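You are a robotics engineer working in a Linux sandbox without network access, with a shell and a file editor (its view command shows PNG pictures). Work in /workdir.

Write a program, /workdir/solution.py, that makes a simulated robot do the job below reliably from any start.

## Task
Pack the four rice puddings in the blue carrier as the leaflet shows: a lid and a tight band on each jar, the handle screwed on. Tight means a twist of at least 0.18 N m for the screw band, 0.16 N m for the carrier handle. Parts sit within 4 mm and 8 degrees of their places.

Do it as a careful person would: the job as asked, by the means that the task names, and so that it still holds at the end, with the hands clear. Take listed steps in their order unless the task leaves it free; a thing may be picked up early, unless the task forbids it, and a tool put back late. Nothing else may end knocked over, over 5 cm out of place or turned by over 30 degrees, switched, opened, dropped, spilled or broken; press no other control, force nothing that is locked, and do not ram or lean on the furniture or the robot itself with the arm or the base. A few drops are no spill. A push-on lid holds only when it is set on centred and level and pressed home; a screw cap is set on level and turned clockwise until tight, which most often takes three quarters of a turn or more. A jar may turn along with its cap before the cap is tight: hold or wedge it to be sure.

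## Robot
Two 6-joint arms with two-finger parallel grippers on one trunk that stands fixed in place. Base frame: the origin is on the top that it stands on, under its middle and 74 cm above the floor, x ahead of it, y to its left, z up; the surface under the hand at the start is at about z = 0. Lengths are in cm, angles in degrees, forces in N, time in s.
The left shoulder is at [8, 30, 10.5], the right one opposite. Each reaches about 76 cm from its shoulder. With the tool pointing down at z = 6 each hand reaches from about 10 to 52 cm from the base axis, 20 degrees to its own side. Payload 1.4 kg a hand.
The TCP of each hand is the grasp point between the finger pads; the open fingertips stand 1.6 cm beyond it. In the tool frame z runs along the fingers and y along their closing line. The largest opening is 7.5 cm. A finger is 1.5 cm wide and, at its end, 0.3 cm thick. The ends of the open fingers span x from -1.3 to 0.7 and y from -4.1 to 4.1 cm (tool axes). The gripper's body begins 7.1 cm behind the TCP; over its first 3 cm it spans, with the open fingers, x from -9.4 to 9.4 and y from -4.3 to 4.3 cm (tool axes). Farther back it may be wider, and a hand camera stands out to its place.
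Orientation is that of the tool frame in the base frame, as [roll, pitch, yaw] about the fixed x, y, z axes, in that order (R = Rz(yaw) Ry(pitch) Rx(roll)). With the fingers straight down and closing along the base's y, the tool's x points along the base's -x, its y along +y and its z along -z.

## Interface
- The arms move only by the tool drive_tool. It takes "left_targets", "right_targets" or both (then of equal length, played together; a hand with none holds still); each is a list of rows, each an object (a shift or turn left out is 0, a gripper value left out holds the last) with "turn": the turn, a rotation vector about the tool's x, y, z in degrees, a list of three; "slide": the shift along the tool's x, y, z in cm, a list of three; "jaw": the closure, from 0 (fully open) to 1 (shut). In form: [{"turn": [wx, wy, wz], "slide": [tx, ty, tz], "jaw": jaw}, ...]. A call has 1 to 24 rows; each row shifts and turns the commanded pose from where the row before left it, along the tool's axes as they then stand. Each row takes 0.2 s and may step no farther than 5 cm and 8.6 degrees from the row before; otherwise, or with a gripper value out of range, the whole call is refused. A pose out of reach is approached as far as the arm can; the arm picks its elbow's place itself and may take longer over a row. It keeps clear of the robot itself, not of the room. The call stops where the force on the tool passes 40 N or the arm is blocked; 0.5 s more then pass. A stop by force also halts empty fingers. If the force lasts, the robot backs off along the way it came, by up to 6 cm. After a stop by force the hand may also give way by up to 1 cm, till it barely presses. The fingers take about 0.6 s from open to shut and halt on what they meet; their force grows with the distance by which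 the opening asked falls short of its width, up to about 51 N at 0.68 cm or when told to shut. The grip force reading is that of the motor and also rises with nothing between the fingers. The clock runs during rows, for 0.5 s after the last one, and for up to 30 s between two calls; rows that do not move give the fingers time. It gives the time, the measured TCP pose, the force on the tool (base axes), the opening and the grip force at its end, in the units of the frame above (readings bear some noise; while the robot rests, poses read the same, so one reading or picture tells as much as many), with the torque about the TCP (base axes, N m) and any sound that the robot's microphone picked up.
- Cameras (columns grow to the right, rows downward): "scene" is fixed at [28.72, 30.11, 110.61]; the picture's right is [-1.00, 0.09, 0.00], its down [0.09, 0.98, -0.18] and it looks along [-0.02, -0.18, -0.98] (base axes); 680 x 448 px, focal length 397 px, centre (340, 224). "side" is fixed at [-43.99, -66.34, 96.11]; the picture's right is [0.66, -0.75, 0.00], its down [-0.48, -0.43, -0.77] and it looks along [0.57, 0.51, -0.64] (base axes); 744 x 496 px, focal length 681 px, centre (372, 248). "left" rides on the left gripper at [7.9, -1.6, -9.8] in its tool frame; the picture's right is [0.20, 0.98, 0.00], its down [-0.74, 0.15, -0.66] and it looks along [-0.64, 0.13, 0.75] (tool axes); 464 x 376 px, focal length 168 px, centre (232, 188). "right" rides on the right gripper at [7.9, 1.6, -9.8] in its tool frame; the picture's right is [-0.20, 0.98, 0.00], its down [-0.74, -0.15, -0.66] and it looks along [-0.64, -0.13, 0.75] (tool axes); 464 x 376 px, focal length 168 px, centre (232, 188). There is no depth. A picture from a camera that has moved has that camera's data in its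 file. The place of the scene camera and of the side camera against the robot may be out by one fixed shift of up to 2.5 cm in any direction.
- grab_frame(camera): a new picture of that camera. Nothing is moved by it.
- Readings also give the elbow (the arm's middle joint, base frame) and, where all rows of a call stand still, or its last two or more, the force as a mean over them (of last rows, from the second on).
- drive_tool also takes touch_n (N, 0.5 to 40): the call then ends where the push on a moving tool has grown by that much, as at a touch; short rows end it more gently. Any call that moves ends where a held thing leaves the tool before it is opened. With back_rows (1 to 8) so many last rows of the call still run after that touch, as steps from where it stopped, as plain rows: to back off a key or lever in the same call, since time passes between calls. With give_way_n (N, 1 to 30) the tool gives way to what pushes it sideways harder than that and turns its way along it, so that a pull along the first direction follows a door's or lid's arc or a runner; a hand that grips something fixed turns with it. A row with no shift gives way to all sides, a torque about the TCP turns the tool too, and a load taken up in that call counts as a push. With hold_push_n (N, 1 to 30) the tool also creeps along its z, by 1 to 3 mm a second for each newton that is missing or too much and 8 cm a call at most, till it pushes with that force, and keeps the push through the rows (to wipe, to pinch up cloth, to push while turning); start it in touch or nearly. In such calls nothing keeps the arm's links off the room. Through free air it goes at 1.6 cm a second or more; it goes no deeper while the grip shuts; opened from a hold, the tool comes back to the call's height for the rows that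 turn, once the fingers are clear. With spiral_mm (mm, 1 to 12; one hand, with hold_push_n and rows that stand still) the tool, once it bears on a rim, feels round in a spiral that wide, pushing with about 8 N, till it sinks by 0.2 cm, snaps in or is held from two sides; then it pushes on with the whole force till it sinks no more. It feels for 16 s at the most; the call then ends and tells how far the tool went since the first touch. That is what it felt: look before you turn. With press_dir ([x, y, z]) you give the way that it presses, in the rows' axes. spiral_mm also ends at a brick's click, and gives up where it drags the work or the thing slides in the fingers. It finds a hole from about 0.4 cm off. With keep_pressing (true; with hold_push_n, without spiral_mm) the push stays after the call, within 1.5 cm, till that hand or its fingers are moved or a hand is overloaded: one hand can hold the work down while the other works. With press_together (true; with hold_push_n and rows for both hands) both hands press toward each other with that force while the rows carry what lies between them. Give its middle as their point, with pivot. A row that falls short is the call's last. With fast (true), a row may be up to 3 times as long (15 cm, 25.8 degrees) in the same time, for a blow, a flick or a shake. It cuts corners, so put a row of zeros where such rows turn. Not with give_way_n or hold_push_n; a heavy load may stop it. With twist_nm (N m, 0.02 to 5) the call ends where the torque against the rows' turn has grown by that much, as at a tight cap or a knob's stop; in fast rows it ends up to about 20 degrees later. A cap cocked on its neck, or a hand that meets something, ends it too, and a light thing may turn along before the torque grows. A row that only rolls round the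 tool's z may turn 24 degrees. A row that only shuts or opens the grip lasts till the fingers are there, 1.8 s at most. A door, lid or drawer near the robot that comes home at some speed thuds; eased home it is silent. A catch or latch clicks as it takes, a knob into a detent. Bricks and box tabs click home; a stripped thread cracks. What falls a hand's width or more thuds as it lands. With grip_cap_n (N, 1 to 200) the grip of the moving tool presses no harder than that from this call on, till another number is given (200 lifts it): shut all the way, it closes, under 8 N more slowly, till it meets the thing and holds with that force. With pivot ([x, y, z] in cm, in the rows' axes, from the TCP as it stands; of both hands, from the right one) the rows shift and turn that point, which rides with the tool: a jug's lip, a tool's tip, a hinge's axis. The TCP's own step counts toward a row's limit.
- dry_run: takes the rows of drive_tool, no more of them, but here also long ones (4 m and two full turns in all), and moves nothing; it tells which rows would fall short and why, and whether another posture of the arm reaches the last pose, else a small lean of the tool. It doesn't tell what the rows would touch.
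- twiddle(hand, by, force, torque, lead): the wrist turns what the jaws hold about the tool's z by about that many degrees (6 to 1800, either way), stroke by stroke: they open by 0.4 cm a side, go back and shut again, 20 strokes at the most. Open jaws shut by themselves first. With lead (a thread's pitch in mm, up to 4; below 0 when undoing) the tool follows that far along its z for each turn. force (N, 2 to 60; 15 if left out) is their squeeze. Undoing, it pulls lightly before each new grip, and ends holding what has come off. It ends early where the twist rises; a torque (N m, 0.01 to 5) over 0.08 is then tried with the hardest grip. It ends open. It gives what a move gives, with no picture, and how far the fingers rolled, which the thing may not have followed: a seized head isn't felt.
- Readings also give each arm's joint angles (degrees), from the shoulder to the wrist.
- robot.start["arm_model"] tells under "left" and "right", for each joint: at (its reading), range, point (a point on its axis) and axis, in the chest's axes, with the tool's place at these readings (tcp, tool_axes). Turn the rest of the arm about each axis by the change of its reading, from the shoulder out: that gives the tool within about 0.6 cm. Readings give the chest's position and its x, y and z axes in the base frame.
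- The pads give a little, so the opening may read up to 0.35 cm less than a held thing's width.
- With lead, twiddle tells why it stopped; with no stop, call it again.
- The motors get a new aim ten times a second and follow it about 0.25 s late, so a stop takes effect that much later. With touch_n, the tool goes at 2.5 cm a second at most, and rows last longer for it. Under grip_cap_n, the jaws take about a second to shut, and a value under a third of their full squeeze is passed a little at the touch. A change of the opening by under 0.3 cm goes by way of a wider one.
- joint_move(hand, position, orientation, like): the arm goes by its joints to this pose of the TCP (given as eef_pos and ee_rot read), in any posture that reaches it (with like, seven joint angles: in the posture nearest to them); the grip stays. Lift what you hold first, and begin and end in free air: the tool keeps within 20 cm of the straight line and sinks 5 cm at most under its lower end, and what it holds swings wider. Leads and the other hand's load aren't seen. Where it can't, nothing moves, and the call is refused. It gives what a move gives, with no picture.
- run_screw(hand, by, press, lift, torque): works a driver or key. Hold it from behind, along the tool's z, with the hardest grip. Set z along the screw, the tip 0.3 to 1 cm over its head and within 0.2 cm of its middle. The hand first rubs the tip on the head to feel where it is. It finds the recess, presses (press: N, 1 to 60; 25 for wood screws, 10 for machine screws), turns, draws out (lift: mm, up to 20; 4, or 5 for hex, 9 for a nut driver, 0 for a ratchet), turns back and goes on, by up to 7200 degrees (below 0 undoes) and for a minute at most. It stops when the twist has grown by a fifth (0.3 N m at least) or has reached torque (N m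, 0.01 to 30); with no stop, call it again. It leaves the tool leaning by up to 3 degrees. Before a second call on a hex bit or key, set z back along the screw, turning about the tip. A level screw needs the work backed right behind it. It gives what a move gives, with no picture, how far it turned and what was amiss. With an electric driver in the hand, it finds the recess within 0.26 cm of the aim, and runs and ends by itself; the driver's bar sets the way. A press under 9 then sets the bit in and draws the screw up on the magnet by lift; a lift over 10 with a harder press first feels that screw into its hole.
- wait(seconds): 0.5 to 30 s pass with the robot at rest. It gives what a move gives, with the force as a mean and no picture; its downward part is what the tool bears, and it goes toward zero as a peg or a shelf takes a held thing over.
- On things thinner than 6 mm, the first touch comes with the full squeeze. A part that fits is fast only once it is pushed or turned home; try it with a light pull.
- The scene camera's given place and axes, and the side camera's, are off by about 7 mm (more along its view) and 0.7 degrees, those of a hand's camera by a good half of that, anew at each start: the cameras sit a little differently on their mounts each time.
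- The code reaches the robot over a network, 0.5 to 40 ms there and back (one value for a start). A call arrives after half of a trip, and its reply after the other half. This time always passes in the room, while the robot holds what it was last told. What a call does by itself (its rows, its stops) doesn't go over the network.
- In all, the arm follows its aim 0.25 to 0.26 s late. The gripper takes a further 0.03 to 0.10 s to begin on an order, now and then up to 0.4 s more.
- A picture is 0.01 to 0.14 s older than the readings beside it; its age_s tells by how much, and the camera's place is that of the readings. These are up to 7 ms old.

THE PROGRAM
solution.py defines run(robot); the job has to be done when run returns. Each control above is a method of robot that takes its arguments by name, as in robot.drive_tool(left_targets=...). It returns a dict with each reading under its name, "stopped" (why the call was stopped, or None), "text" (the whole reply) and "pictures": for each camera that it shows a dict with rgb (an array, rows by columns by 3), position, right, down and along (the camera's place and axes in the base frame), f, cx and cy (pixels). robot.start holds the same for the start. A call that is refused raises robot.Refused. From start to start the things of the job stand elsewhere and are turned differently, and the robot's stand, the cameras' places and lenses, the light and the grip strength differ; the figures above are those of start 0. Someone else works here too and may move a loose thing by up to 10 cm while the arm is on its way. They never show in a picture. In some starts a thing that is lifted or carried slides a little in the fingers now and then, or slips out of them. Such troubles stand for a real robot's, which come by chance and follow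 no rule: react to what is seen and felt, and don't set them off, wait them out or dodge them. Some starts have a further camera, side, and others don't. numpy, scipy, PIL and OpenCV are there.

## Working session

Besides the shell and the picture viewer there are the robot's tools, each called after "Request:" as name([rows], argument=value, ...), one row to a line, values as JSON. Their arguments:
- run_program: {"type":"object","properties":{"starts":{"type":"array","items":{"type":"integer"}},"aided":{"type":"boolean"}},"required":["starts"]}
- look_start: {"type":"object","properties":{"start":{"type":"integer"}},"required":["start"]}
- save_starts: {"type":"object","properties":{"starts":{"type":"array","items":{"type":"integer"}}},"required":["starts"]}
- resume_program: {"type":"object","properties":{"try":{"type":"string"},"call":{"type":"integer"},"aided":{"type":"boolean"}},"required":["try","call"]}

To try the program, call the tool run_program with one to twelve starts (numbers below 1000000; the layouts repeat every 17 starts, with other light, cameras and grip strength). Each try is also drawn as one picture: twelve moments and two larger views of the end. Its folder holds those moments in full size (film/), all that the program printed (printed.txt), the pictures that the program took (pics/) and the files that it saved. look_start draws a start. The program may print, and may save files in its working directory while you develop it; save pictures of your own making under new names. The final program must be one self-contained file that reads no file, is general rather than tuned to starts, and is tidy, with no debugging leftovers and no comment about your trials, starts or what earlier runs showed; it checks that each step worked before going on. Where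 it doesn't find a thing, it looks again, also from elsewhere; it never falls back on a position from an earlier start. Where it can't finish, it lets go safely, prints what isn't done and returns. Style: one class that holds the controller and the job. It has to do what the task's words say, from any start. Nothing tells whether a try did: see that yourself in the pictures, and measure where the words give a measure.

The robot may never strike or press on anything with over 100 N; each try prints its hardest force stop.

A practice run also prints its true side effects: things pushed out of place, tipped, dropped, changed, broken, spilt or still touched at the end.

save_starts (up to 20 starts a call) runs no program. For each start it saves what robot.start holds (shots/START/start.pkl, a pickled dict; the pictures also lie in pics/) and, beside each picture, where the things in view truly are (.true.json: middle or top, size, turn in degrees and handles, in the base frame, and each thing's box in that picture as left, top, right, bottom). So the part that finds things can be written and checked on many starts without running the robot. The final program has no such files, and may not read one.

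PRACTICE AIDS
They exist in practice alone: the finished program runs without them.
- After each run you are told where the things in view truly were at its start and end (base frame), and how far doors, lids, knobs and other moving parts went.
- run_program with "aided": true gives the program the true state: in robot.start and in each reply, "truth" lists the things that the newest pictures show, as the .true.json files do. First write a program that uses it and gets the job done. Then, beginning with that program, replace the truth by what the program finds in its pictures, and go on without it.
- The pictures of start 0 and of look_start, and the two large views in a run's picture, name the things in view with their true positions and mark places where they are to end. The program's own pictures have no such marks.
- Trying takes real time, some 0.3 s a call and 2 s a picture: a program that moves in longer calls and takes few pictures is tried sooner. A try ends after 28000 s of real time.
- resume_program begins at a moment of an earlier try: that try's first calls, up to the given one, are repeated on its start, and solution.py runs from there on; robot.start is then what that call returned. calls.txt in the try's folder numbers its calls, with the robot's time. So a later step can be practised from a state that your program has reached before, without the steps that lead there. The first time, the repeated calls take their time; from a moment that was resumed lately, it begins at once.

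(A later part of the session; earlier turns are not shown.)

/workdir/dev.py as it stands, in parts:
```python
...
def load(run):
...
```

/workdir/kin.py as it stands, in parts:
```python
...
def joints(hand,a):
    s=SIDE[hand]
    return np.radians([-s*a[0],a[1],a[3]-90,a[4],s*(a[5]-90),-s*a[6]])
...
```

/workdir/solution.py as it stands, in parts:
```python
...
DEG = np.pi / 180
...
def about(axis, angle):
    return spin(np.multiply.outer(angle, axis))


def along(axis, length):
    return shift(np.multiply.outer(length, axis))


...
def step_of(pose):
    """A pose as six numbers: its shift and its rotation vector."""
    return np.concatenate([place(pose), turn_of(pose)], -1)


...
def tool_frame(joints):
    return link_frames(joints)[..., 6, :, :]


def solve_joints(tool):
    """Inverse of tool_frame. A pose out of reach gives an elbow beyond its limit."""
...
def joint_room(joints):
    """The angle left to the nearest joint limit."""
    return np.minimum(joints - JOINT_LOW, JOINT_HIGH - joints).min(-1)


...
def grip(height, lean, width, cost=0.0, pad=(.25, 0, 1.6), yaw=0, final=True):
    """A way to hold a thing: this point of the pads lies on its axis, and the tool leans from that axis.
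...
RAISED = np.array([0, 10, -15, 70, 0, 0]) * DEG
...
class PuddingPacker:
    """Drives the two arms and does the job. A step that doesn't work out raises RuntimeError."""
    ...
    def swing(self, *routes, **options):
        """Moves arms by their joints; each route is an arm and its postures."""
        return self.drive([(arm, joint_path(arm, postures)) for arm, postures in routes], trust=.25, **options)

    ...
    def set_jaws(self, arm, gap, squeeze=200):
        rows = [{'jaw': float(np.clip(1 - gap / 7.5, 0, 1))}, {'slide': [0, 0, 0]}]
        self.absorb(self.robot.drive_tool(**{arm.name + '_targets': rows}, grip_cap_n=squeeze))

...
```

View /workdir/runs/024_start65/film.png

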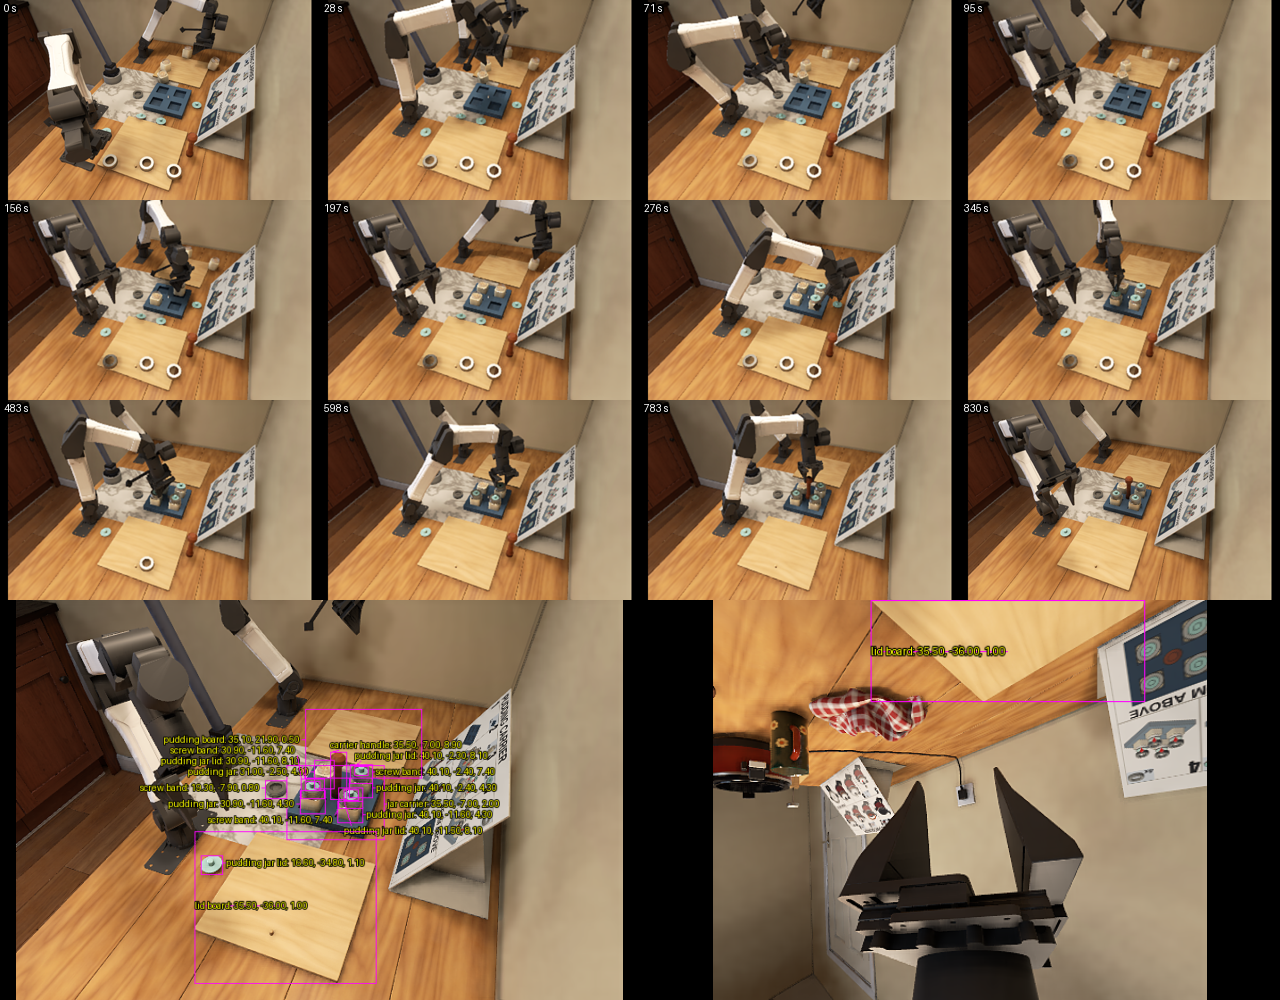

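```bash
cd /workdir; cat src/g_plan.py; cat src/a_kin.py
```

```text
# ------------------------------------------------------------------------------------- planning

STRETCHED = -36 * DEG
TABLE_AND_TRUNK = (200, 200, 0, -50, -.2), (0, 0, 5.2, 0, 9), (0, 0, 3.6, 0, 14), (0, 0, 2.3, 0, 90)


def room_around(arm, things, clutter):
    """What an arm has to keep clear of."""
    solids = [(np.eye(4), solid) for solid in TABLE_AND_TRUNK]
    solids += [(thing.pose, solid) for thing in things for solid in thing.kind.solids]
    solids += [(thing.pose @ along(Y, peg), (0, 0, .4, 0, 2))
               for thing in things if thing.kind is BOARD for peg in (-9, 9)]
    solids += [(shift(centre), (0, 0, radius + 2, -radius - 2, radius + 2))
               for centre, radius in zip(*arm_balls(arm.other, arm.other.parked, 4)) if not .2 < radius < 1.7]
    solids += [(arm.other.base, (0, 0, 4.5, -11, 5))]
    solids += [(each.base, (3.6, 10, 0, -11, -10)) for each in (arm, arm.other)]
    poses, sizes = (np.array(column, np.float32) for column in zip(*solids))
    return Record(poses=poses, sizes=sizes, clutter=clutter)


def distances(room, points):
    """How far each point lies from the nearest solid."""
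    flat = points.reshape(-1, 3).astype(np.float32)
    nearest = np.full(len(flat), 12, np.float32)
    for pose, (length, width, radius, bottom, top) in zip(room.poses, room.sizes):
        x, y, z = ((flat - place(pose)) @ pose[:3, :3]).T
        x, y = abs(x) - length, abs(y) - width
        side = np.sqrt(x.clip(0) ** 2 + y.clip(0) ** 2) + np.maximum(x, y).clip(None, 0) - radius
        level = np.maximum(bottom - z, z - top)
        gap = np.sqrt(side.clip(0) ** 2 + level.clip(0) ** 2) + np.maximum(side, level).clip(None, 0)
        nearest = np.minimum(nearest, gap)
    return nearest.reshape(points.shape[:-1])


def clutter_at(room, points):
    cells = (points - np.r_[TABLE_LOW, 0]) / CLUTTER_CELL - .5
    return map_coordinates(room.clutter, np.moveaxis(cells, -1, 0), order=1, mode='nearest')


def own_gap(joints, gap):
    """How near the hand comes to its own arm's pedestal and upper link."""
    frames, balls = link_frames(joints), hand_balls(gap)
    centres = carry(frames[..., 6, :, :], balls[..., :3])
    upper = carry(inv(frames[..., 1, :, :]), centres)
    nearest = np.minimum(np.hypot(norm(centres[..., :2], axis=-1), (centres[..., 2] - 1.5).clip(0)) - 4.4,
                         np.hypot(norm(upper[..., :2], axis=-1), upper[..., 2].clip(None, 0)) - 2.7)
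    return (nearest - balls[..., 3]).min(-1)


def crowding(room, arm, joints, gap, margin, load=None):
    """For a list of postures: the narrowest gap, and a cost for all that is nearer than the margin."""
    centres, radii = arm_balls(arm, joints, gap)
    centres, radii = centres[:, :-3], (radii + .7 * (radii > 1))[:-3]
    if load is not None:
        centres, radii = np.hstack([centres, carry(true_tool(arm, joints), load)]), np.r_[radii, 0 * load[:, 0]]
    own = np.minimum(own_gap(joints, gap) - .5, own_gap(joints + arm.errors[ZEROS], gap))
    worst = np.sort(distances(room, centres) - radii, axis=1)[:, :12]
    clear = (clutter_at(room, centres) - radii).min(1)
    pinch = clutter_at(room, centres[:, [0, len(FINGER_BALLS)]].mean(1))
    soft = (1 - clear).clip(0) ** 2 / 4 + 4 * (1.5 - pinch).clip(0, 2) ** 2 + (1.7 - own / 1.5).clip(0) ** 2
    return np.minimum(worst[:, 0], own), ((1 - worst / margin).clip(0) ** 2).sum(1) + soft


def joint_path(arm, postures):
    """A dense path of motor poses from an arm's aim through some postures."""
    postures = [solve_joints(arm.aim), *postures]
    legs = [np.linspace(a, b, 2 + int(abs(a - b).max() / (.1 * DEG)))[1:] for a, b in zip(postures, postures[1:])]
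    return np.concatenate([[arm.aim], tool_frame(np.vstack(legs))])


def rows_along(path, pace, most=np.inf):
    """Rows that follow a dense path in even steps; at a pace of 1 they are nearly as long as a row may be."""
    steps = step_of(inv(path[:-1]) @ path[1:])
    run = np.r_[0, np.cumsum(np.maximum(norm(steps[:, :3], axis=1) / 4.4, norm(steps[:, 3:], axis=1) / (7.8 * DEG)))]
    marks = np.searchsorted(run, np.linspace(0, run[-1], int(min(1 + run[-1] / pace, most)), endpoint=False))
    poses = path[np.r_[marks, -1]]
    return [{'slide': step[:3].tolist(), 'turn': (step[3:] / DEG).tolist()}
            for step in step_of(inv(poses[:-1]) @ poses[1:])]


def way_out(pose):
    """The direction in which a thing that lies so is lifted."""
    return pose[:3, 2] if tilt_of(pose) < 45 * DEG else Z


def tool_costs(room, arm, tools, gaps, lift):
    """How awkward each tool pose is, along with the way up from it; infinite if it can't be done."""
    costs = np.where(carry(tools, hand_balls(4)[:, :3])[..., 2].min(-1) > 0, 0, np.inf)
    for offset in (0 * lift, lift):
        able = np.isfinite(costs)
        joints = motor_joints(arm, shift(offset) @ tools[able])
        spare = joint_room(joints) / DEG
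        more = np.where(spare > 1, (1 - spare / 10).clip(0) ** 2, np.inf)
        swing, _, elbow, _, _, roll = joints.T / DEG
        more += ((abs(swing) - 80).clip(0) / 15) ** 2 + ((-15 - elbow).clip(0) / 25) ** 2 + (roll / 148) ** 2
        if (spare > 1).any():
            narrowest, cost = crowding(room, arm, joints[spare > 1], (gaps * able)[able][spare > 1], 1.0)
            more[spare > 1] += np.where(narrowest > .2, cost, np.inf)
        costs[able] += more
    return costs


def grip_choices(room, arm, kind, poses):
    """For each of a kind's grips, its cost and its best yaw at a thing that lies so."""
    tools = poses[..., None, None, :, :] @ about(Z, kind.yaws) @ np.array([[each.pose] for each in kind.grips])
    costs = tool_costs(room, arm, tools, np.array([[each.opening] for each in kind.grips]), 2 * Z)
    for failed in arm.failures:
        costs += 4 * np.exp(-norm(step_of(inv(failed) @ tools) / [3, 3, 3, .5, .5, .5], axis=-1) ** 2)
    return costs.min(-1), kind.yaws[costs.argmin(-1)]


def raised(arm, tool, offset):
    """The joints for a shifted tool, leaning outward as far as the wrist needs; None if out of reach."""
    sideways = unit(np.cross(place(tool) - place(arm.base), Z))
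    leans = np.r_[0:50:2, -2:-30:-2] * DEG
    joints = motor_joints(arm, shift(place(tool) + offset) @ about(sideways, leans) @ shift(-place(tool)) @ tool)
    return next(iter(joints[joint_room(joints) > .5 * DEG]), None)


def hover_over(arm, tool, pose, rise):
    """The joints for a hand that is about to grip a thing: above it, and drawn back along the fingers."""
    up = way_out(pose)
    back = up - tool[:3, 2]
    return raised(arm, tool, rise * back / max(back @ up, 1))


def ladder(arm, joints):
    """A posture, and those that raise its tool rung by rung."""
    rungs, tool = [joints], true_tool(arm, joints)
    while len(rungs) < 8 and (higher := raised(arm, tool, 3 * len(rungs) * Z)) is not None:
        rungs.append(higher)
    return rungs


def find_paths(room, arm, goal, gap, load=None, upright=None):
    """Ways to a posture, the best first: up, across and down. A load's upright axis is kept near the vertical."""
    ups, downs, found = ladder(arm, arm.joints), ladder(arm, goal), []
    ways = grid(range(len(ups)), range(len(downs)), (0, -7, 7, -14, 14), (0, 8)).astype(int)
    efforts = abs(ways) @ (.8, .8, .35, .6)
    for effort, (up, down, bulge, arch) in zip(np.sort(efforts), ways[efforts.argsort()]):
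        if len(found) > 25 or (len(found) > 5 and effort > min(cost for cost, _ in found)):
            break
        middle = true_tool(arm, (ups[up] + downs[down]) / 2)
        middle = raised(arm, middle, bulge * unit((place(middle) - place(arm.base)) * [1, 1, 0]) + arch * Z)
        path = [joints for joints in (*ups[:up + 1], middle, *downs[down::-1]) if joints is not None]
        legs = [np.linspace(a, b, 2 + int(abs(a - b).max() / (3 * DEG)))[1:] for a, b in zip(path, path[1:])]
        dense = np.vstack([arm.joints, *legs])
        narrowest, costs = crowding(room, arm, dense, gap, 2.5, load)
        if upright is not None:
            tilts = np.arccos(true_tool(arm, dense)[:, 2, :3] @ upright * .9999) / DEG
            costs += ((tilts - max(10, tilts[0], tilts[-1])).clip(0) / 12) ** 2
        if narrowest.min() > min(narrowest[0], narrowest[-1], 1) - .7:
            found.append((costs[1:-1].sum() + 100 * (.5 - narrowest[1:-1]).clip(0).sum() + effort, path[1:]))
    return [path for _, path in sorted(found, key=lambda way: way[0])]


def longest_stroke(room, arm, axis, holding, gap):
    """The yaws, falling, over which a hand can turn clockwise round an upright axis in this grip."""
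    yaws = np.arange(360, 0, -5) * DEG
    joints = motor_joints(arm, axis @ about(Z, yaws) @ holding)
    able = (joint_room(joints) > 2 * DEG) & (abs(joints[:, 5]) < 100 * DEG) & (joints[:, 2] > STRETCHED + 2 * DEG)
    if able.any():
        able[able] = crowding(room, arm, joints[able], gap, 1.0)[0] > .5
    order = np.roll(np.arange(len(yaws)), -able.argmin())
    runs = [run[able[run]] for run in np.split(order, np.flatnonzero(~able[order]))]
    return np.unwrap(yaws[max(runs, key=len)])[:37]


def free_spots(room, things, arm):
    """Level, empty places in an arm's reach, where a thing can be set down to grip it anew."""
    spots = []
    for spot in grid(np.arange(16, 47, 3), np.arange(-45, 46, 3), (0,)):
        outside = board_edge(spot, things)[0]
        spot = spot + (outside < 0) * Z
        around = spot + grid((-3, 0, 3), (-3, 0, 3), (1.5,))
        if (abs(outside) > 4.5 and 18 < norm(spot - place(arm.base)) < 55
                and all(norm(spot - other) > 5.5 for other in spots)
                and distances(room, around).min() > 1.6 and clutter_at(room, around).min() > 4):
            spots.append(spot)
    return spots


def set_downs(arm, kind, spot):
    """Ways to leave a thing at a spot: each is a pose of rest, with the poses of release and their costs.

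    What is let go aslant on an edge rights itself; it may also be laid on its side.
    """
    away, (edge, steepest) = spot - place(arm.base), kind.footing
    level = shift(spot) @ about(Z, np.arctan2(away[1], away[0]))
    yaws, shares = np.vstack([(0, 0), grid(QUARTERS, (.35, .7, 1))]).T
    aslant = about(Z, yaws) @ along(X, edge) @ about(Y, shares * steepest * DEG) @ along(X, -edge)
    aslant = along(Z, -carry(aslant, corners_of(kind))[..., 2].min(1)) @ aslant
    for roll in kind.rolls:
        rest = level @ about(Z, roll * DEG)
        yield rest, rest @ aslant, 4 * shares + 2 * (shares > 0)
    for yaw, roll in grid((-110, 110, -60, 60), kind.rolls):
        poses = level @ [tumbled(kind, yaw, kind.tumbles[0] + more, roll) for more in (0, 7)]
        yield poses[0], poses, np.array([3.0, 4.0]) + 2 * (abs(yaw) < 90)


def stacked_at(things, pose):
    return [thing for thing in things if thing.seat is not None and norm((place(thing.pose) - place(pose))[:2]) < 2]


def without(things, *left_out):
    return [thing for thing in things if not any(thing is each for each in left_out)]


def choose_move(arms, things, clutter, movers, targets):
    """The best move of one of the movers to one of the targets, or to a spot from where it can go on.

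    With no targets, any spot where it stands upright will do.
    """
    kind, leaving = movers[0].kind, movers if len(movers) == 1 else []
    extra = np.array([each.cost for each in kind.grips])

    def choices(arm, poses, *ignored):
        return grip_choices(room_around(arm, without(things, *ignored), clutter), arm, kind, poses)

    def cheapest(picks, places):
        moves = [Record(cost=costs.min(), arm=arm, thing=thing, goal=goal,
                        grip=kind.grips[costs.argmin()], yaw=yaws[costs.argmin()])
                 for arm, thing, (pick_costs, yaws) in picks for hand, goal, place_costs in places if hand is arm
                 for costs in [pick_costs + place_costs + extra]]
        return min(moves, key=lambda move: move.cost, default=Record(cost=np.inf))

    def seat_costs(arm, pose):
        """Jars go to the far pockets first, so that they needn't be carried over each other."""
        costs = choices(arm, pose @ along(Z, kind.travel), *stacked_at(things, pose), *leaving)[0]
        costs += .12 * max(0, 48 - norm(place(pose) - place(arm.base))) * (kind is JAR)
        return np.where([each.final for each in kind.grips], costs, np.inf)

    picks = [(arm, thing, choices(arm, thing.pose, thing, *stacked_at(things, thing.pose)))
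             for arm in arms for thing in movers]
    seats = [(arm, Record(seat=seat, pose=pose), seat_costs(arm, pose))
             for arm in arms for seat, pose in targets.items()]
    move = cheapest(picks, seats)
    for arm in arms:
        easiest = min((costs + extra).min() for hand, _, (costs, _) in picks if hand is arm)
        for spot in free_spots(room_around(arm, things, clutter), things, arm):
            for rest, poses, costs in set_downs(arm, kind, spot) if easiest + 7 < move.cost else ():
                onward = cheapest([(hand, None, choices(hand, rest)) for hand in arms], seats).cost + 4
                onward = min(onward, 14) if not is_level(rest) else onward if targets else 4
                if easiest + onward + costs.min() < move.cost:
                    stops = [(arm, Record(seat=None, pose=pose, rest=rest), own + cost + onward)
                             for pose, own, cost in zip(poses, choices(arm, poses)[0], costs)]
                    move = min(move, cheapest(picks, stops), key=lambda move: move.cost)
    return move if move.cost < 45 else None
"""Packs four rice puddings into the carrier: jars, then lids, then screw bands, then the handle.

The hand cameras survey the table, and the carrier's edges serve as the pattern by which each arm
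is calibrated. Every part is then measured before it is gripped, in the fingers, and once it is set.
Lengths are in cm, poses are 4 x 4 matrices, and most helpers take whole stacks of them.
"""
from types import SimpleNamespace as Record

import cv2
import numpy as np
from numpy.linalg import inv, norm
from scipy.ndimage import binary_opening, distance_transform_edt, map_coordinates
from scipy.spatial.transform import Rotation

DEG = np.pi / 180
X, Y, Z = np.eye(3)


# ---------------------------------------------------------------------------------------- poses

def shift(offset):
    offset = np.asarray(offset, float)
    pose = np.broadcast_to(np.eye(4), offset.shape[:-1] + (4, 4)).copy()
    pose[..., :3, 3] = offset
    return pose


def spin(vector):
    """The pose that turns by a rotation vector."""
    vector = np.array(vector, float)
    pose = shift(0 * vector)
    if vector.size:
        pose[..., :3, :3] = Rotation.from_rotvec(vector.reshape(-1, 3)).as_matrix().reshape(vector.shape + (3,))
    return pose


def about(axis, angle):
    return spin(np.multiply.outer(angle, axis))


def along(axis, length):
    return shift(np.multiply.outer(length, axis))


def place(pose):
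    return pose[..., :3, 3]


def turn_of(pose):
    return Rotation.from_matrix(pose[..., :3, :3].reshape(-1, 3, 3)).as_rotvec().reshape(pose.shape[:-2] + (3,))


def step_of(pose):
    """A pose as six numbers: its shift and its rotation vector."""
    return np.concatenate([place(pose), turn_of(pose)], -1)


def pose_of(step):
    return shift(step[..., :3]) @ spin(step[..., 3:])


def carry(pose, points):
    return points @ np.swapaxes(pose[..., :3, :3], -1, -2) + pose[..., None, :3, 3]


def tilt_of(pose):
    return np.arccos(np.clip(pose[..., 2, 2], -1, 1))


def is_level(pose):
    return np.sin(tilt_of(pose)) < 2 * DEG


def yaw_of(pose):
    return np.arctan2(pose[..., 1, 0], pose[..., 0, 0])


def alike(pose, other):
    step = step_of(inv(pose) @ other)
    return norm(step[:3]) < .9 and norm(step[3:]) < 8 * DEG


def unit(vector):
    return vector / (norm(vector, axis=-1, keepdims=True) + 1e-12)


def grid(*axes):
    return np.stack(np.meshgrid(*axes, indexing='ij'), -1).reshape(-1, len(axes)).astype(float)


# ----------------------------------------------------------------------------------------- arms

JOINT_AXES = np.array([Z, Y, Y, Y, Z, X])
JOINT_PLACES = np.array([[0, 0, 0], [2, 0, 0], [0, 0, 26.4], [24.5, 0, 6], [7.4, 0, 0], [0, 0, 0]])
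WRIST_TO_TOOL = shift([16.63, 0, -4.4]) @ about(Y, 90 * DEG)
JOINT_LOW = np.array([-140, -85, -66, -85, -85, -115]) * DEG
JOINT_HIGH = np.array([140, 115, 82, 85, 85, 115]) * DEG
LINK_MASSES = np.array([0, 1.2, 0.9, 0.45, 0.4, 0.6])
LINK_CENTRES = np.array([[0, 0, 0], [0, 0, 13], [12, 0, 5], [4, 0, 2], [3, 0, 0], [8, 0, 0]])

# An arm's errors: its base, its joints' zeros, its camera's mount, sag per N m, and play.
BASE, ZEROS, MOUNT, SAG, PLAY = range(5)
ERROR_UNITS = np.array([[1] * 3 + [DEG] * 3, [DEG] * 6, [1] * 3 + [DEG] * 3, [DEG] * 6, [DEG] * 6])
USUAL_ERRORS = ERROR_UNITS * [[0] * 6, [0] * 6, [0] * 6, [0, .07, .1, .4, .2, 0], [-.12, 0, 0, 0, -.05, -.07]]
ERROR_SPREAD = ERROR_UNITS * [[1, 1, .4, .5, .5, .01], [.6, .6, .6, 3, 2, 3], [.25, .25, .45, .3, .3, .3],
                              [.001, .03, .04, .15, .1, .001], [.04, .02, .02, .02, .04, .04]]


def link_frames(joints):
    """The frames of the six links and of the tool, seen from the arm's base."""
    links = shift(JOINT_PLACES) @ spin(joints[..., None] * JOINT_AXES)
    frames = [links[..., 0, :, :]]
    for i in range(1, 6):
        frames.append(frames[-1] @ links[..., i, :, :])
    return np.stack(frames + [frames[-1] @ WRIST_TO_TOOL], -3)


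def tool_frame(joints):
    return link_frames(joints)[..., 6, :, :]


def solve_joints(tool):
    """Inverse of tool_frame. A pose out of reach gives an elbow beyond its limit."""
    wrist = tool @ inv(WRIST_TO_TOOL)
    x, y, z = np.moveaxis(place(wrist), -1, 0)
    swing = np.arctan2(y, x)
    local = about(Z, -swing) @ wrist
    pitch = np.arctan2(-local[..., 2, 0], local[..., 0, 0])
    out, up = np.hypot(x, y) - 2 - 7.4 * np.cos(pitch), z + 7.4 * np.sin(pitch)
    upper, fore = 26.4, np.hypot(24.5, 6)
    bend = np.arccos(np.clip((out ** 2 + up ** 2 - upper ** 2 - fore ** 2) / (2 * upper * fore), -1, 1))
    shoulder = np.arctan2(out, up) - np.arctan2(fore * np.sin(bend), upper + fore * np.cos(bend))
    elbow = bend - np.arctan2(24.5, 6)
    return np.stack([swing, shoulder, elbow, pitch - shoulder - elbow, np.arcsin(np.clip(local[..., 1, 0], -1, 1)),
                     np.arctan2(-local[..., 1, 2], local[..., 1, 1])], -1)


def joint_errors(errors, joints, play=0.0):
    """How far the true joints lie from the motors' readings."""
    frames = link_frames(joints)[..., :6, :, :]
    centres = carry(frames, LINK_CENTRES[:, None])[..., 0, :]
    outer = np.triu(np.ones((6, 6))) * LINK_MASSES
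    moments = outer @ centres - outer.sum(1)[:, None] * place(frames)
    axes = (frames[..., :3, :3] @ JOINT_AXES[..., None])[..., 0]
    torques = (np.cross(moments, -0.0981 * Z) * axes).sum(-1)
    return errors[ZEROS] + errors[SAG] * torques + errors[PLAY] * play


def true_tool(arm, joints, play=0.0, errors=None):
    """Where the tool truly is at these motor readings."""
    errors = arm.errors if errors is None else errors
    return arm.base @ pose_of(errors[BASE]) @ tool_frame(joints + joint_errors(errors, joints, play))


def motor_joints(arm, tool):
    """The motor readings that truly put the tool at this pose."""
    joints = solve_joints(inv(arm.base @ pose_of(arm.errors[BASE])) @ tool)
    return joints - joint_errors(arm.errors, joints - arm.errors[ZEROS])


def joint_room(joints):
    """The angle left to the nearest joint limit."""
    return np.minimum(joints - JOINT_LOW, JOINT_HIGH - joints).min(-1)


# Balls (x, y, z, radius) that cover the arm. A finger's y is counted from its pad.
FINGER_BALLS = np.array([(x, r, z, r) for z, r, xs in [
    (1.42, .18, (-.62, 0, .52)), (.7, .25, (-1.3, -.4, .45)), (-.2, .35, (-2, -.8, .35)),
    (-1.5, .55, (-2.8, -1.3, .15)), (-3, .85, (-3.8, -2, -.15)), (-5.2, 1.75, (-7.2, -4.1, -1))] for x in xs])
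PALM_BALLS = np.array([(x, y, -7.9, 1.4) for x in (-8, -5.3, -2.7, 0) for y in (-3, 0, 3)]
                      + [(-4.4, 0, z, 3.2) for z in (-11, -15, -19)]
                      + [(2, 0, -12, 1.6), (5, 0, -12, 1.6), (8.5, -1.7, -10.5, 2.2), (8.5, 1.7, -10.5, 2.2)])
LINK_BALLS = [(4, [(0, 0, 5.5, 3.2), (0, 0, 8, 3.4)]), (3, [(0, 0, 0, 4), (3, 0, 5, 4)]),
              (2, [(0, 0, 0, 5), (6, 0, 6, 4), (12, 0, 6, 3.5), (18, 0, 6, 3.5)]),
              (1, [(0, 0, 7, 4), (0, 0, 13, 4), (0, 0, 19, 4)])]


def hand_balls(gap):
    sides = np.repeat([.5, -.5, 0], [len(FINGER_BALLS), len(FINGER_BALLS), len(PALM_BALLS)])
    shut = np.vstack([FINGER_BALLS, FINGER_BALLS * [1, -1, 1, 1], PALM_BALLS])
    return shut + np.multiply.outer(gap, np.outer(sides, [0, 1, 0, 0]))


def arm_balls(arm, joints, gap):
    """The centres and radii of the balls that cover the hand and the links."""
    frames = arm.base @ pose_of(arm.errors[BASE]) @ link_frames(joints + joint_errors(arm.errors, joints))
    groups = [(6, hand_balls(gap))] + [(link, np.array(balls)) for link, balls in LINK_BALLS]
    centres = [carry(frames[..., link, :, :], balls[..., :3]) for link, balls in groups]
    return np.concatenate(centres, -2), np.vstack([hand_balls(0)] + [balls for _, balls in LINK_BALLS])[:, 3]
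```

```bash
cd /workdir && ls runs/024_start65; sed -n 255,420p runs/024_start65/calls.txt | cut -c1-170 | awk '{k=$0; sub(/^[0-9]+/,"",k); if (k!=p) print; p=k}' | head -120
```

```text
calls.txt
film
film.png
pics
printed.txt
solution.py
255 340.8 s drive_tool
256 340.8 s grab_frame
257 342.2 s drive_tool
258 343.1 s drive_tool
259 345.4 s drive_tool
260 345.4 s grab_frame
261 346.6 s drive_tool
262 348.2 s drive_tool
263 348.2 s grab_frame
264 348.7 s dry_run
265 352.5 s drive_tool
266 352.5 s dry_run
267 352.6 s dry_run
269 352.7 s dry_run
272 353.2 s dry_run
275 353.3 s dry_run
277 353.4 s dry_run
278 353.8 s dry_run
280 353.9 s dry_run
282 354.0 s dry_run
284 354.5 s dry_run
286 354.6 s dry_run
289 354.7 s dry_run
290 355.2 s dry_run
292 355.3 s dry_run
294 355.4 s dry_run
296 355.9 s dry_run
298 356.0 s dry_run
300 356.1 s dry_run
302 356.5 s dry_run
303 356.6 s dry_run
306 356.7 s dry_run
308 357.4 s dry_run
311 357.5 s dry_run
313 357.6 s dry_run
314 358.2 s dry_run
317 358.3 s dry_run
319 358.4 s dry_run
320 358.8 s dry_run
321 358.9 s dry_run
323 359.0 s dry_run
326 359.5 s dry_run
328 359.6 s dry_run
331 359.7 s dry_run
332 360.3 s dry_run
333 360.4 s dry_run
336 360.5 s dry_run
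338 361.2 s dry_run
341 361.3 s dry_run
343 361.4 s dry_run
344 361.9 s dry_run
346 362.0 s dry_run
349 362.1 s dry_run
350 362.6 s dry_run
352 362.7 s dry_run
354 362.8 s dry_run
356 363.5 s dry_run
358 363.6 s dry_run
361 363.7 s dry_run
362 364.3 s dry_run
363 364.4 s dry_run
366 364.5 s dry_run
368 364.9 s dry_run
369 365.0 s dry_run
371 365.1 s dry_run
374 365.8 s dry_run
375 365.9 s dry_run
377 366.0 s dry_run
380 366.5 s dry_run
381 366.6 s dry_run
383 366.7 s dry_run
386 367.4 s dry_run
387 367.5 s dry_run
390 367.6 s dry_run
392 368.4 s dry_run
394 368.5 s dry_run
396 368.6 s dry_run
398 369.3 s dry_run
400 369.4 s dry_run
403 369.5 s dry_run
404 370.0 s dry_run
406 370.1 s dry_run
409 370.2 s dry_run
410 370.7 s dry_run
412 370.8 s dry_run
414 370.9 s dry_run
416 371.3 s dry_run
417 371.4 s dry_run
419 371.5 s dry_run
```

```bash
cd /workdir && grep -h "PICK lid" runs/0*_start14/log.txt runs/0*_start31/log.txt runs/0*_start48/log.txt 2>/dev/null | grep -E "\[ *1[5-8]\.[0-9]+ +-3" | cut -c1-200; cat dev.py | head -60; cat ed.py
```

```text
 286 #215 PICK lid right lean 0 cost 2.0 [ 15.67 -35.     0.28] seat 1 [29.85 -2.64  7.  ] [-47. -32.  58.  60.  -1.  51.]
 496 #353 PICK lid right lean 0 cost 1.5 [ 15.57 -34.97   0.01] t0 seat 0 [ 29.93 -11.82   7.  ] t0 [-46. -29.  58.  59.  -1.  46.]
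 499 #361 PICK lid right lean 10 cost 1.7 [ 15.57 -34.97   0.01] t0 seat 0 [ 29.93 -11.82   7.  ] t0 [-22. -38.  60.  59.   7. -50.]
 522 #385 PICK lid right lean 18 cost 4.7 [ 15.57 -34.97   0.01] t0 seat 3 [39.14 -2.59  7.  ] t0 [-22. -37.  60.  67. -19. 101.]
 526 #393 PICK lid right lean 26 cost 4.9 [ 15.57 -34.97   0.01] t0 seat 3 [39.14 -2.59  7.  ] t0 [ -48.  -33.   59.   70.   24. -108.]
 526 #399 PICK lid right lean 18 cost 6.3 [ 15.57 -34.97   0.01] t0 seat 3 [39.14 -2.59  7.  ] t0 [-23. -45.  62.  59. -15.  53.]
 526 #405 PICK lid right lean 0 cost 7.6 [ 15.57 -34.97   0.01] t0 seat 3 [39.14 -2.59  7.  ] t0 [ -8. -32.  59.  60.  -0. -51.]
 526 #411 PICK lid right lean 18 cost 9.1 [ 15.57 -34.97   0.01] t0 seat 3 [39.14 -2.59  7.  ] t0 [-22. -37.  60.  67. -19. 101.]
 526 #417 PICK lid right lean 0 cost 9.1 [ 15.57 -34.97   0.01] t0 seat 3 [39.14 -2.59  7.  ] t0 [ -3. -38.  62.  64.  -0. -76.]
 526 #423 PICK lid right lean 18 cost 10.7 [ 15.57 -34.97   0.01] t0 seat 3 [39.14 -2.59  7.  ] t0 [-23. -45.  62.  59. -15.  53.]
 526 #429 PICK lid right lean -28 cost 8.5 [ 15.57 -34.97   0.01] t0 seat None [ 16. -45.   0.] t0 [-78. -10.  57.  62.  17.  41.]
 526 #435 PICK lid right lean 18 cost 10.8 [ 15.57 -34.97   0.01] t0 seat 3 [39.14 -2.59  7.  ] t0 [-34. -43.  62.  61.  15. -61.]
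 526 #441 PICK lid right lean 18 cost 12.2 [ 15.57 -34.97   0.01] t0 seat 3 [39.14 -2.59  7.  ] t0 [ -34.  -35.   59.   70.   16. -108.]
 526 #447 PICK lid right lean 0 cost 12.3 [ 15.57 -34.97   0.01] t0 seat 3 [39.14 -2.59  7.  ] t0 [-54. -39.  62.  64.  -1.  83.]
 526 #453 PICK lid right lean -28 cost 10.1 [ 15.57 -34.97   0.01] t0 seat None [ 16. -45.   0.] t0 [ 20.  -9.  56.  62. -18. -35.]
 526 #459 PICK lid right lean -28 cost 10.2 [ 15.57 -34.97   0.01] t0 seat None [ 16. -45.   0.] t0 [-29.   7.  41.  67.  -1.   3.]
 352 #264 PICK lid right lean 0 cost 2.3 [ 15.74 -34.95   0.36] t4 seat 0 [ 29.99 -11.83   7.  ] t0 [-54. -34.  59.  60.   3.  50.]
 402 #309 PICK lid right lean 0 cost 1.4 [ 16.68 -34.65   0.43] t5 seat 0 [ 29.97 -11.79   7.  ] t0 [-47. -32.  59.  58.   3.  45.]
 402 #315 PICK lid right lean 0 cost 1.6 [ 16.68 -34.65   0.43] t5 seat 0 [ 29.97 -11.79   7.  ] t0 [ -7. -36.  59.  59.   0. -50.]
 402 #321 PICK lid right lean 18 cost 3.7 [ 16.68 -34.65   0.43] t5 seat 0 [ 29.97 -11.79   7.  ] t0 [-22. -41.  60.  66. -16. 100.]
 402 #327 PICK lid right lean 10 cost 4.5 [ 16.68 -34.65   0.43] t5 seat 0 [ 29.97 -11.79   7.  ] t0 [-22. -42.  61.  58.   9. -50.]
 402 #333 PICK lid right lean 10 cost 5.0 [ 16.68 -34.65   0.43] t5 seat 0 [ 29.97 -11.79   7.  ] t0 [-21. -43.  61.  66.  11. -94.]
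 402 #339 PICK lid right lean 18 cost 5.5 [ 16.68 -34.65   0.43] t5 seat 0 [ 29.97 -11.79   7.  ] t0 [-23. -49.  63.  58. -12.  53.]
 402 #345 PICK lid right lean 0 cost 7.4 [ 16.68 -34.65   0.43] t5 seat 0 [ 29.97 -11.79   7.  ] t0 [-54. -38.  61.  61.   3.  68.]
 402 #351 PICK lid right lean 26 cost 8.1 [ 16.68 -34.65   0.43] t5 seat 0 [ 29.97 -11.79   7.  ] t0 [ -50.  -35.   59.   70.   27. -111.]
 402 #357 PICK lid right lean 0 cost 9.6 [ 16.68 -34.65   0.43] t5 seat 0 [ 29.97 -11.79   7.  ] t0 [-47. -32.  59.  58.   3.  45.]
 402 #363 PICK lid right lean 10 cost 9.8 [ 16.68 -34.65   0.43] t5 seat 0 [ 29.97 -11.79   7.  ] t0 [-22. -42.  61.  58.   9. -50.]
 402 #369 PICK lid right lean 0 cost 10.5 [ 16.68 -34.65   0.43] t5 seat 0 [ 29.97 -11.79   7.  ] t0 [ -2. -42.  62.  63.   0. -75.]
 402 #375 PICK lid right lean 34 cost 10.8 [ 16.68 -34.65   0.43] t5 seat 0 [ 29.97 -11.79   7.  ] t0 [ 10. -43.  63.  69. -34. 104.]
 402 #381 PICK lid right lean 0 cost 11.0 [ 16.68 -34.65   0.43] t5 seat 0 [ 29.97 -11.79   7.  ] t0 [-56. -42.  62.  64.   3.  81.]
 402 #387 PICK lid right lean 34 cost 13.6 [ 16.68 -34.65   0.43] t5 seat 0 [ 29.97 -11.79   7.  ] t0 [ -65.  -34.   61.   72.   35. -113.]
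 402 #393 PICK lid right lean 18 cost 14.0 [ 16.68 -34.65   0.43] t5 seat 0 [ 29.97 -11.79   7.  ] t0 [-23. -49.  63.  58. -12.  53.]
 402 #399 PICK lid right lean 0 cost 14.8 [ 16.68 -34.65   0.43] t5 seat 0 [ 29.97 -11.79   7.  ] t0 [ -2. -42.  62.  63.   0. -75.]
 402 #405 PICK lid right lean 18 cost 14.8 [ 16.68 -34.65   0.43] t5 seat 0 [ 29.97 -11.79   7.  ] t0 [-22. -41.  60.  66. -16. 100.]
 402 #411 PICK lid right lean 10 cost 15.8 [ 16.68 -34.65   0.43] t5 seat 0 [ 29.97 -11.79   7.  ] t0 [-22. -42.  61.  58.   9. -50.]
 402 #417 PICK lid right lean 0 cost 17.0 [ 16.68 -34.65   0.43] t5 seat 0 [ 29.97 -11.79   7.  ] t0 [-56. -42.  62.  64.   3.  81.]
 402 #423 PICK lid right lean 0 cost 18.1 [ 16.68 -34.65   0.43] t5 seat 0 [ 29.97 -11.79   7.  ] t0 [-47. -32.  59.  58.   3.  45.]
 402 #429 PICK lid right lean 18 cost 18.6 [ 16.68 -34.65   0.43] t5 seat 0 [ 29.97 -11.79   7.  ] t0 [ -35.  -38.   59.   69.   19. -110.]
 402 #435 PICK lid right lean 34 cost 19.0 [ 16.68 -34.65   0.43] t5 seat 0 [ 29.97 -11.79   7.  ] t0 [ 10. -43.  63.  69. -34. 104.]
 402 #441 PICK lid right lean 10 cost 20.2 [ 16.68 -34.65   0.43] t5 seat 0 [ 29.97 -11.79   7.  ] t0 [-22. -42.  61.  58.   9. -50.]
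 402 #447 PICK lid right lean 0 cost 21.4 [ 16.68 -34.65   0.43] t5 seat 0 [ 29.97 -11.79   7.  ] t0 [-56. -42.  62.  64.   3.  81.]
 402 #453 PICK lid right lean 34 cost 21.8 [ 16.68 -34.65   0.43] t5 seat 0 [ 29.97 -11.79   7.  ] t0 [ -65.  -34.   61.   72.   35. -113.]
 402 #459 PICK lid right lean 0 cost 22.3 [ 16.68 -34.65   0.43] t5 seat 0 [ 29.97 -11.79   7.  ] t0 [ -2. -42.  62.  63.   0. -75.]
 402 #465 PICK lid right lean 18 cost 22.5 [ 16.68 -34.65   0.43] t5 seat 0 [ 29.97 -11.79   7.  ] t0 [-23. -49.  63.  58. -12.  53.]
 402 #471 PICK lid right lean 18 cost 25.0 [ 16.68 -34.65   0.43] t5 seat 0 [ 29.97 -11.79   7.  ] t0 [-22. -41.  60.  66. -16. 100.]
 402 #477 PICK lid right lean 0 cost 25.2 [ 16.68 -34.65   0.43] t5 seat 0 [ 29.97 -11.79   7.  ] t0 [-11. -33.  58.  57.   1. -39.]
import glob,pickle,sys,time,os
os.environ['OMP_NUM_THREADS']='1'; os.environ['OPENBLAS_NUM_THREADS']='1'
for f in sorted(glob.glob('/workdir/src/*.py')): exec(compile(open(f).read(),f,'exec'))
np.set_printoptions(precision=2,suppress=True,linewidth=220)
def load(run):
    V=[Record(**v) for v in pickle.load(open(f'runs/{run}/views.pkl','rb'))]
    A={h:Record(name=h,base=shift([6,30*s,10.5]),errors=USUAL_ERRORS.copy()) for h,s in(('left',1),('right',-1))}
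    seen={}
    for v in V:
        v.arm=A[v.arm]; v.m=v.arm.mount=inv(v.tool)@v.eye; aim_view(v); v.open=open_pixels(v)
        for t in v.truth or []: seen[(t['name'],tuple(np.round(t['centre'])))]=t
    for a in A.values():
        a.white=white_of([v for v in V if v.arm is a]); a.mount=pose_of(np.mean([step_of(v.m) for v in V if v.arm is a],0))
    return list(A.values()),V,[seen[k] for k in sorted(seen)]
def draw(view,kind,pose,im,k=1,col=(0,255,0),o=(0,0)):
    p=carry(pose,contour(view,kind,pose)[0]); p=p[sees(view,p)]
    for u in project(view,p): cv2.circle(im,tuple(((u-o+.5)*k-.5).round().astype(int).tolist()),0,col,-1)
def tile(I,n,name='v/a.png'):
    I=list(I)
    while len(I)%n: I.append(I[0]*0)
    cv2.imwrite(name,np.vstack([np.hstack(I[i:i+n]) for i in range(0,len(I),n)])[...,::-1])
def loadcal(run):
    A,V,T=load(run); E,C=pickle.load(open(f'runs/{run}/cal.pkl','rb'))
    for a,e in zip(A,E): a.errors=e
    for v in V: aim_view(v)
    tc=[t for t in T if t['name']=='jar carrier'][0]; dy=((yaw_of(C)/DEG-tc['yaw']+45)%90-45)*DEG
    G=shift(place(C))@about(Z,dy)@shift([-tc['centre'][0],-tc['centre'][1],0])
    for t in T: t['c']=carry(G,np.array([t['centre']]))[0]; t['k']=t['name'].split()[-1]; t['y']=t.get('yaw',0)*DEG+dy
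    return A,V,T,C
KIND={'jar':JAR,'lid':LID,'band':BAND,'handle':HANDLE}
def crop(v,kind,P,n=150,w=None,over=True):
    c=carry(P,np.array([[0,0,kind.height/2]])); u=project(v,c)[0]; w=w or int(np.abs(project(v,carry(P,np.vstack([p.corners for p in kind.pieces])))-u).max()*2.5)
    o=u-(w-1)/2; im=cv2.resize(cv2.getRectSubPix(v.image,(w,w),tuple(u)),(n,n),interpolation=cv2.INTER_CUBIC)
    if over: draw(v,kind,P,im,n/w,(0,0,255),o)
    return im
def truthfit(V,t,n=8):
    kind=KIND[t['k']]; W=sorted([v for v in V if sees(v,t['c']+grid((-2,2),(-2,2),(0,))).all()],key=lambda v:norm(place(v.eye)-t['c']))[:n]; S=[sight_of(v,kind) for v in W]
    G=[shift(t['c'])@spin(t['tilt']*DEG*np.array([np.cos(a),np.sin(a),0]))@about(Z,t['y'])@along(Z,-kind.height/2) for a in (t['y']+np.arange(6)*np.pi/3 if 3<t['tilt']<60 else [t['y']])]
    return max([fit_pose(S,g,(1,1,1,10,10,10),(3,2,1.2,1,1)) for g in G],key=lambda f:f.score),W
KIND['board']=BOARD
def loadthings(run,C): return [Record(kind=KIND[k],pose=p) for k,p in pickle.load(open(f'runs/{run}/things.pkl','rb'))]+[Record(kind=CARRIER,pose=C)]
KIND['carrier']=CARRIER
def loadrun(run):
    A={h:Record(name=h,base=shift([6,30*s,10.5]),mirror=np.array([s,1,1,1,s,s]),failures=[],**c) for (h,s),c in zip((('left',1),('right',-1)),pickle.load(open(f'runs/{run}/cal.pkl','rb')))}
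    for a,b in((A['left'],A['right']),(A['right'],A['left'])): a.other=b; a.joints=a.parked=PARKED*a.mirror
    V=[]; f=open(f'runs/{run}/views.pkl','rb')
    while True:
        try: v=Record(**pickle.load(f))
        except EOFError: break
        v.arm=A[v.arm]; aim_view(v); v.open=open_pixels(v); v.things=[Record(kind=KIND[k],pose=p,seat=s) for k,p,s in v.things]; V.append(v)
    return list(A.values()),V
def byn(V,n): return [v for v in V if v.n==n][0]
def big(v,k,P,w=80,n=400,over=True,norm_=97):
    c=carry(P,np.array([[0,0,k.height/2]])); u=project(v,c)[0].round()
    im=cv2.getRectSubPix(v.image,(w,w),tuple(u-.5)).astype(float); im=(255*np.clip(im/np.percentile(im,norm_),0,1)**.8).astype(np.uint8)
    im=cv2.resize(im,(n,n),interpolation=cv2.INTER_CUBIC); p=carry(P,contour(v,k,P)[0]); p=p[sees(v,p)]
    for x in project(v,p) if over else (): cv2.circle(im,tuple(((x-u+w/2+.5)*n/w-.5).round().astype(int).tolist()),1,(255,0,0),-1)
    return im[::-1,::-1]
NAMES = {'jar': 'pudding jar', 'lid': 'pudding jar lid', 'band': 'screw band', 'handle': 'carrier handle', 'carrier': 'jar carrier'}
def tframe(V):
def sub(f,a,b):
    import glob
    f=glob.glob('/workdir/src/'+f+'*.py')[0] if '.' not in f else f
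    s=open(f).read(); assert s.count(a)==1,(f,a[:60],s.count(a)); open(f,'w').write(s.replace(a,b))
def fun(f,name,text):
    "replace a whole def (module level or method)"
    import glob,re
    f=glob.glob('/workdir/src/'+f+'*.py')[0]; s=open(f).read()
    m=re.search(r'^( *)def '+name+r'\(.*\n(?:\1 +.*\n|\n(?=\n*\1 +\S))*',s,re.M); assert m,name
    open(f,'w').write(s[:m.start()]+text.strip('\n')+'\n'*bool(text)+s[m.end():])
```

```bash
cd /workdir && grep -h " dry " runs/0*_start14/log.txt runs/0*_start31/log.txt | cut -c12-130 | sort | uniq -c | sort -rn | head -12; python - <<'E'
import pickle,glob
for f in glob.glob('runs/012*/dry.pkl')[:1]:
    D=pickle.load(open(f,'rb')); print(len(D)); 
    for d in D[:3]: print(d)
E
cat exp6.py | head -40; for r in runs/0*_start14 runs/0*_start31 runs/0*_start48; do echo $r; cat $r/printed.txt | head -5; done
```

```text
     12   dry : row 22, 23, 24 (row 22: the arm would meet the robot's body; short by 0.4 cm and 
     11   dry : row 22, 23, 24 (row 22: the arm would meet the robot's body; short by 0.6 cm and 
      9   dry : row 23, 24 (row 23: the arm would meet the robot's body; short by 1.7 cm and 3.0 
      9   dry : row 23, 24 (row 23: the arm would meet the robot's body; short by 1.7 cm and 2.0 
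      7   dry : row 23, 24 (row 23: the arm would meet the robot's body; short by 1.5 cm and 3.0 
      7   dry : row 22, 23, 24 (row 22: the arm would meet the robot's body; short by 0.5 cm and 
      6   dry : row 23, 24 (row 23: the arm would meet the robot's body; short by 1.9 cm and 5.0 
      6   dry : row 23, 24 (row 23: the arm would meet the robot's body; short by 1.8 cm and 4.0 
      6   dry : row 23, 24 (row 23: the arm would meet the robot's body; short by 1.4 cm and 3.0 
      6   dry : row 22, 23, 24 (row 22: the arm would meet the robot's body; short by 0.9 cm and 
      6   dry : row 22, 23, 24 (row 22: the arm would meet the robot's body; short by 0.7 cm and 
      6   dry : row 22, 23 (row 22: the arm would meet the robot's body; short by 1.9 cm and 0.0 
500
(array([ 0.53185183,  0.35419801,  0.50002944,  1.43423687, -0.32841607,
       -0.2944053 ]), 'every row is in reach')
(array([ 0.53481676, -1.02961802,  1.0019828 ,  1.26916104,  0.19722797,
        1.60230816]), "right hand would fall short: row 6 (row 6: the arm would meet the robot's body; short by 0.6 cm and 5.0 degrees; no clear posture reaches the last pose from here; it does with the tool turned by [-8.0, 12.0, 3.0] degrees about the base axes)")
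(array([ 0.30810222, -1.08651112,  1.24465744,  1.35037158,  0.65718121,
       -0.10785893]), "right hand would fall short: row 4, 5, 6 (row 4: the arm would meet the robot's body; short by 4.1 cm and 6.0 degrees; no clear posture reaches the last pose from here)")

def run(robot):
    j=Dev(robot); a=j.arms[1]; b=j.arms[0]; R=j.robot
    j.swing(*[(arm, [np.r_[arm.joints[0], RAISED[1:]]]) for arm in j.arms]); j.swing((b,[b.parked]))
    for q in ([30,33,-35,50,0,0],[30,0,10,55,0,0]):
        q=np.array(q)*DEG; T=tool_frame(q); j.swing((a,[q]),trust=0); j.log(place(T))
        def z(): return '%.2f'%(a.read[2,3]-T[2,3])
        def still(n):
            o=[z()]
            for i in range(n): j.absorb(R.drive_tool(right_targets=[{'slide':[0,0,0]}])); o.append(z())
            return ' '.join(o)
        def wait(n):
            o=[z()]
            for i in range(n): j.absorb(R.wait(seconds=.5)); o.append(z())
            return ' '.join(o)
        def to(h,pace=.1,**k): j.drive([(a,a.aim@pose_of(np.linspace(0,step_of(inv(a.aim)@along(Z,h)@T),100)))],pace=pace,trust=0,**k)
        j.log('still',still(8)); j.log('wait',wait(4))
        for h in (.1,.2,.3,.4,.5,.6,.5,.4,.3,.2,.1,0,-.1,-.2): to(h); j.log(h,still(2))
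        for pace in (.5,.12,.04):
            for h in (3,0): to(h,pace); j.log('pace',pace,h,still(4))
        to(3,.3); to(0,.12,touch_n=14); j.log('touch',still(3))
        for g in (5,7,3): j.set_jaws(a,g,30); j.log('jaw',still(3))
    Q=[]
    rng=np.random.default_rng(1); j.swing((a,[np.array([30,-20,20,70,0,0])*DEG]),trust=0)
    n=0
    while n<500:
        q=rng.uniform([10,-70,20,30,-50,-110],[50,25,80,85,50,110])*DEG; T=tool_frame(q)
        if not 1<T[2,3]+10.5<14 or not 6<norm(T[:2,3])<19 or T[2,2]>-.5: continue
        n+=1; P=np.concatenate([[a.aim],tool_frame(np.linspace(solve_joints(a.aim),q,7)[1:])])
        r=R.dry_run(right_targets=[{'slide':s[:3].tolist(),'turn':(s[3:]/DEG).tolist()} for s in step_of(inv(P[:-1])@P[1:])]); Q.append((q,r['text']))
    pickle.dump(Q,open('dry.pkl','wb')); print(list(r))
runs/013_start14
real 923 cpu 36
runs/022_start14
Looking again: the jar does not sit right.
Looking again: the lid does not sit right.
Looking again: the fingers missed the lid.
real 1253 cpu 144
runs/016_start31
Looking again: the jar has slipped out.
Looking again: the lid has slipped out.
Looking again: the band has slipped out.
Looking again: the handle has slipped out.
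real 1048 cpu 105
runs/019_start48
Looking again: the band is not where it was.
```

```bash
cd /workdir && cat > exp7.py <<'E'


def run(robot):
    import pickle
    j=PuddingPacker(robot); a=j.arms[1]; b=j.arms[0]
    j.swing(*[(arm, [np.r_[arm.joints[0], RAISED[1:]]]) for arm in j.arms]); j.swing((b,[b.parked]))
    j.swing((a,[np.array([-20,-15,20,70,0,0])*DEG]),trust=0)
    Q=[]; R=np.arange(16,6.9,-.5)
    cases=[(-27,lean,yaw,1.3) for lean in (-60,-52,-45,-37,-28,-15,-7,0,10,18,26,34,43) for yaw in range(-150,151,15)]
    cases+=[(az,lean,yaw,h) for az,h in ((0,1.3),(45,1.3),(-27,4),(-27,7)) for lean in (-45,-28,0,18) for yaw in range(-120,121,30)]
    for gap in (3.5,7):
      j.set_jaws(a,gap)
      for az,lean,yaw,h in cases if gap<4 else cases[:273:4]:
        T=about(Z,az*DEG)@along(X,R)@along(Z,h-10.5)@about(Z,yaw*DEG)@grip(0,lean,1.3,pad=(0,0,1.6)).pose
        q=solve_joints(T); ok=joint_room(q)>0
        if not ok[0]: continue
        n=np.r_[ok,False].argmin(); T=T[:n]; q=q[:n]
        P=np.concatenate([[a.aim],tool_frame(np.linspace(solve_joints(a.aim),q[0],6)[1:-1]),T])
        r=robot.dry_run(right_targets=[{'slide':s[:3].tolist(),'turn':(s[3:]/DEG).tolist()} for s in step_of(inv(P[:-1])@P[1:])]); Q.append((gap,az,lean,yaw,h,q,r['text']))
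    pickle.dump(Q,open('dry.pkl','wb')); print(len(Q))
E
cat src/*.py exp7.py > solution.py
```

```text
(no output)
```

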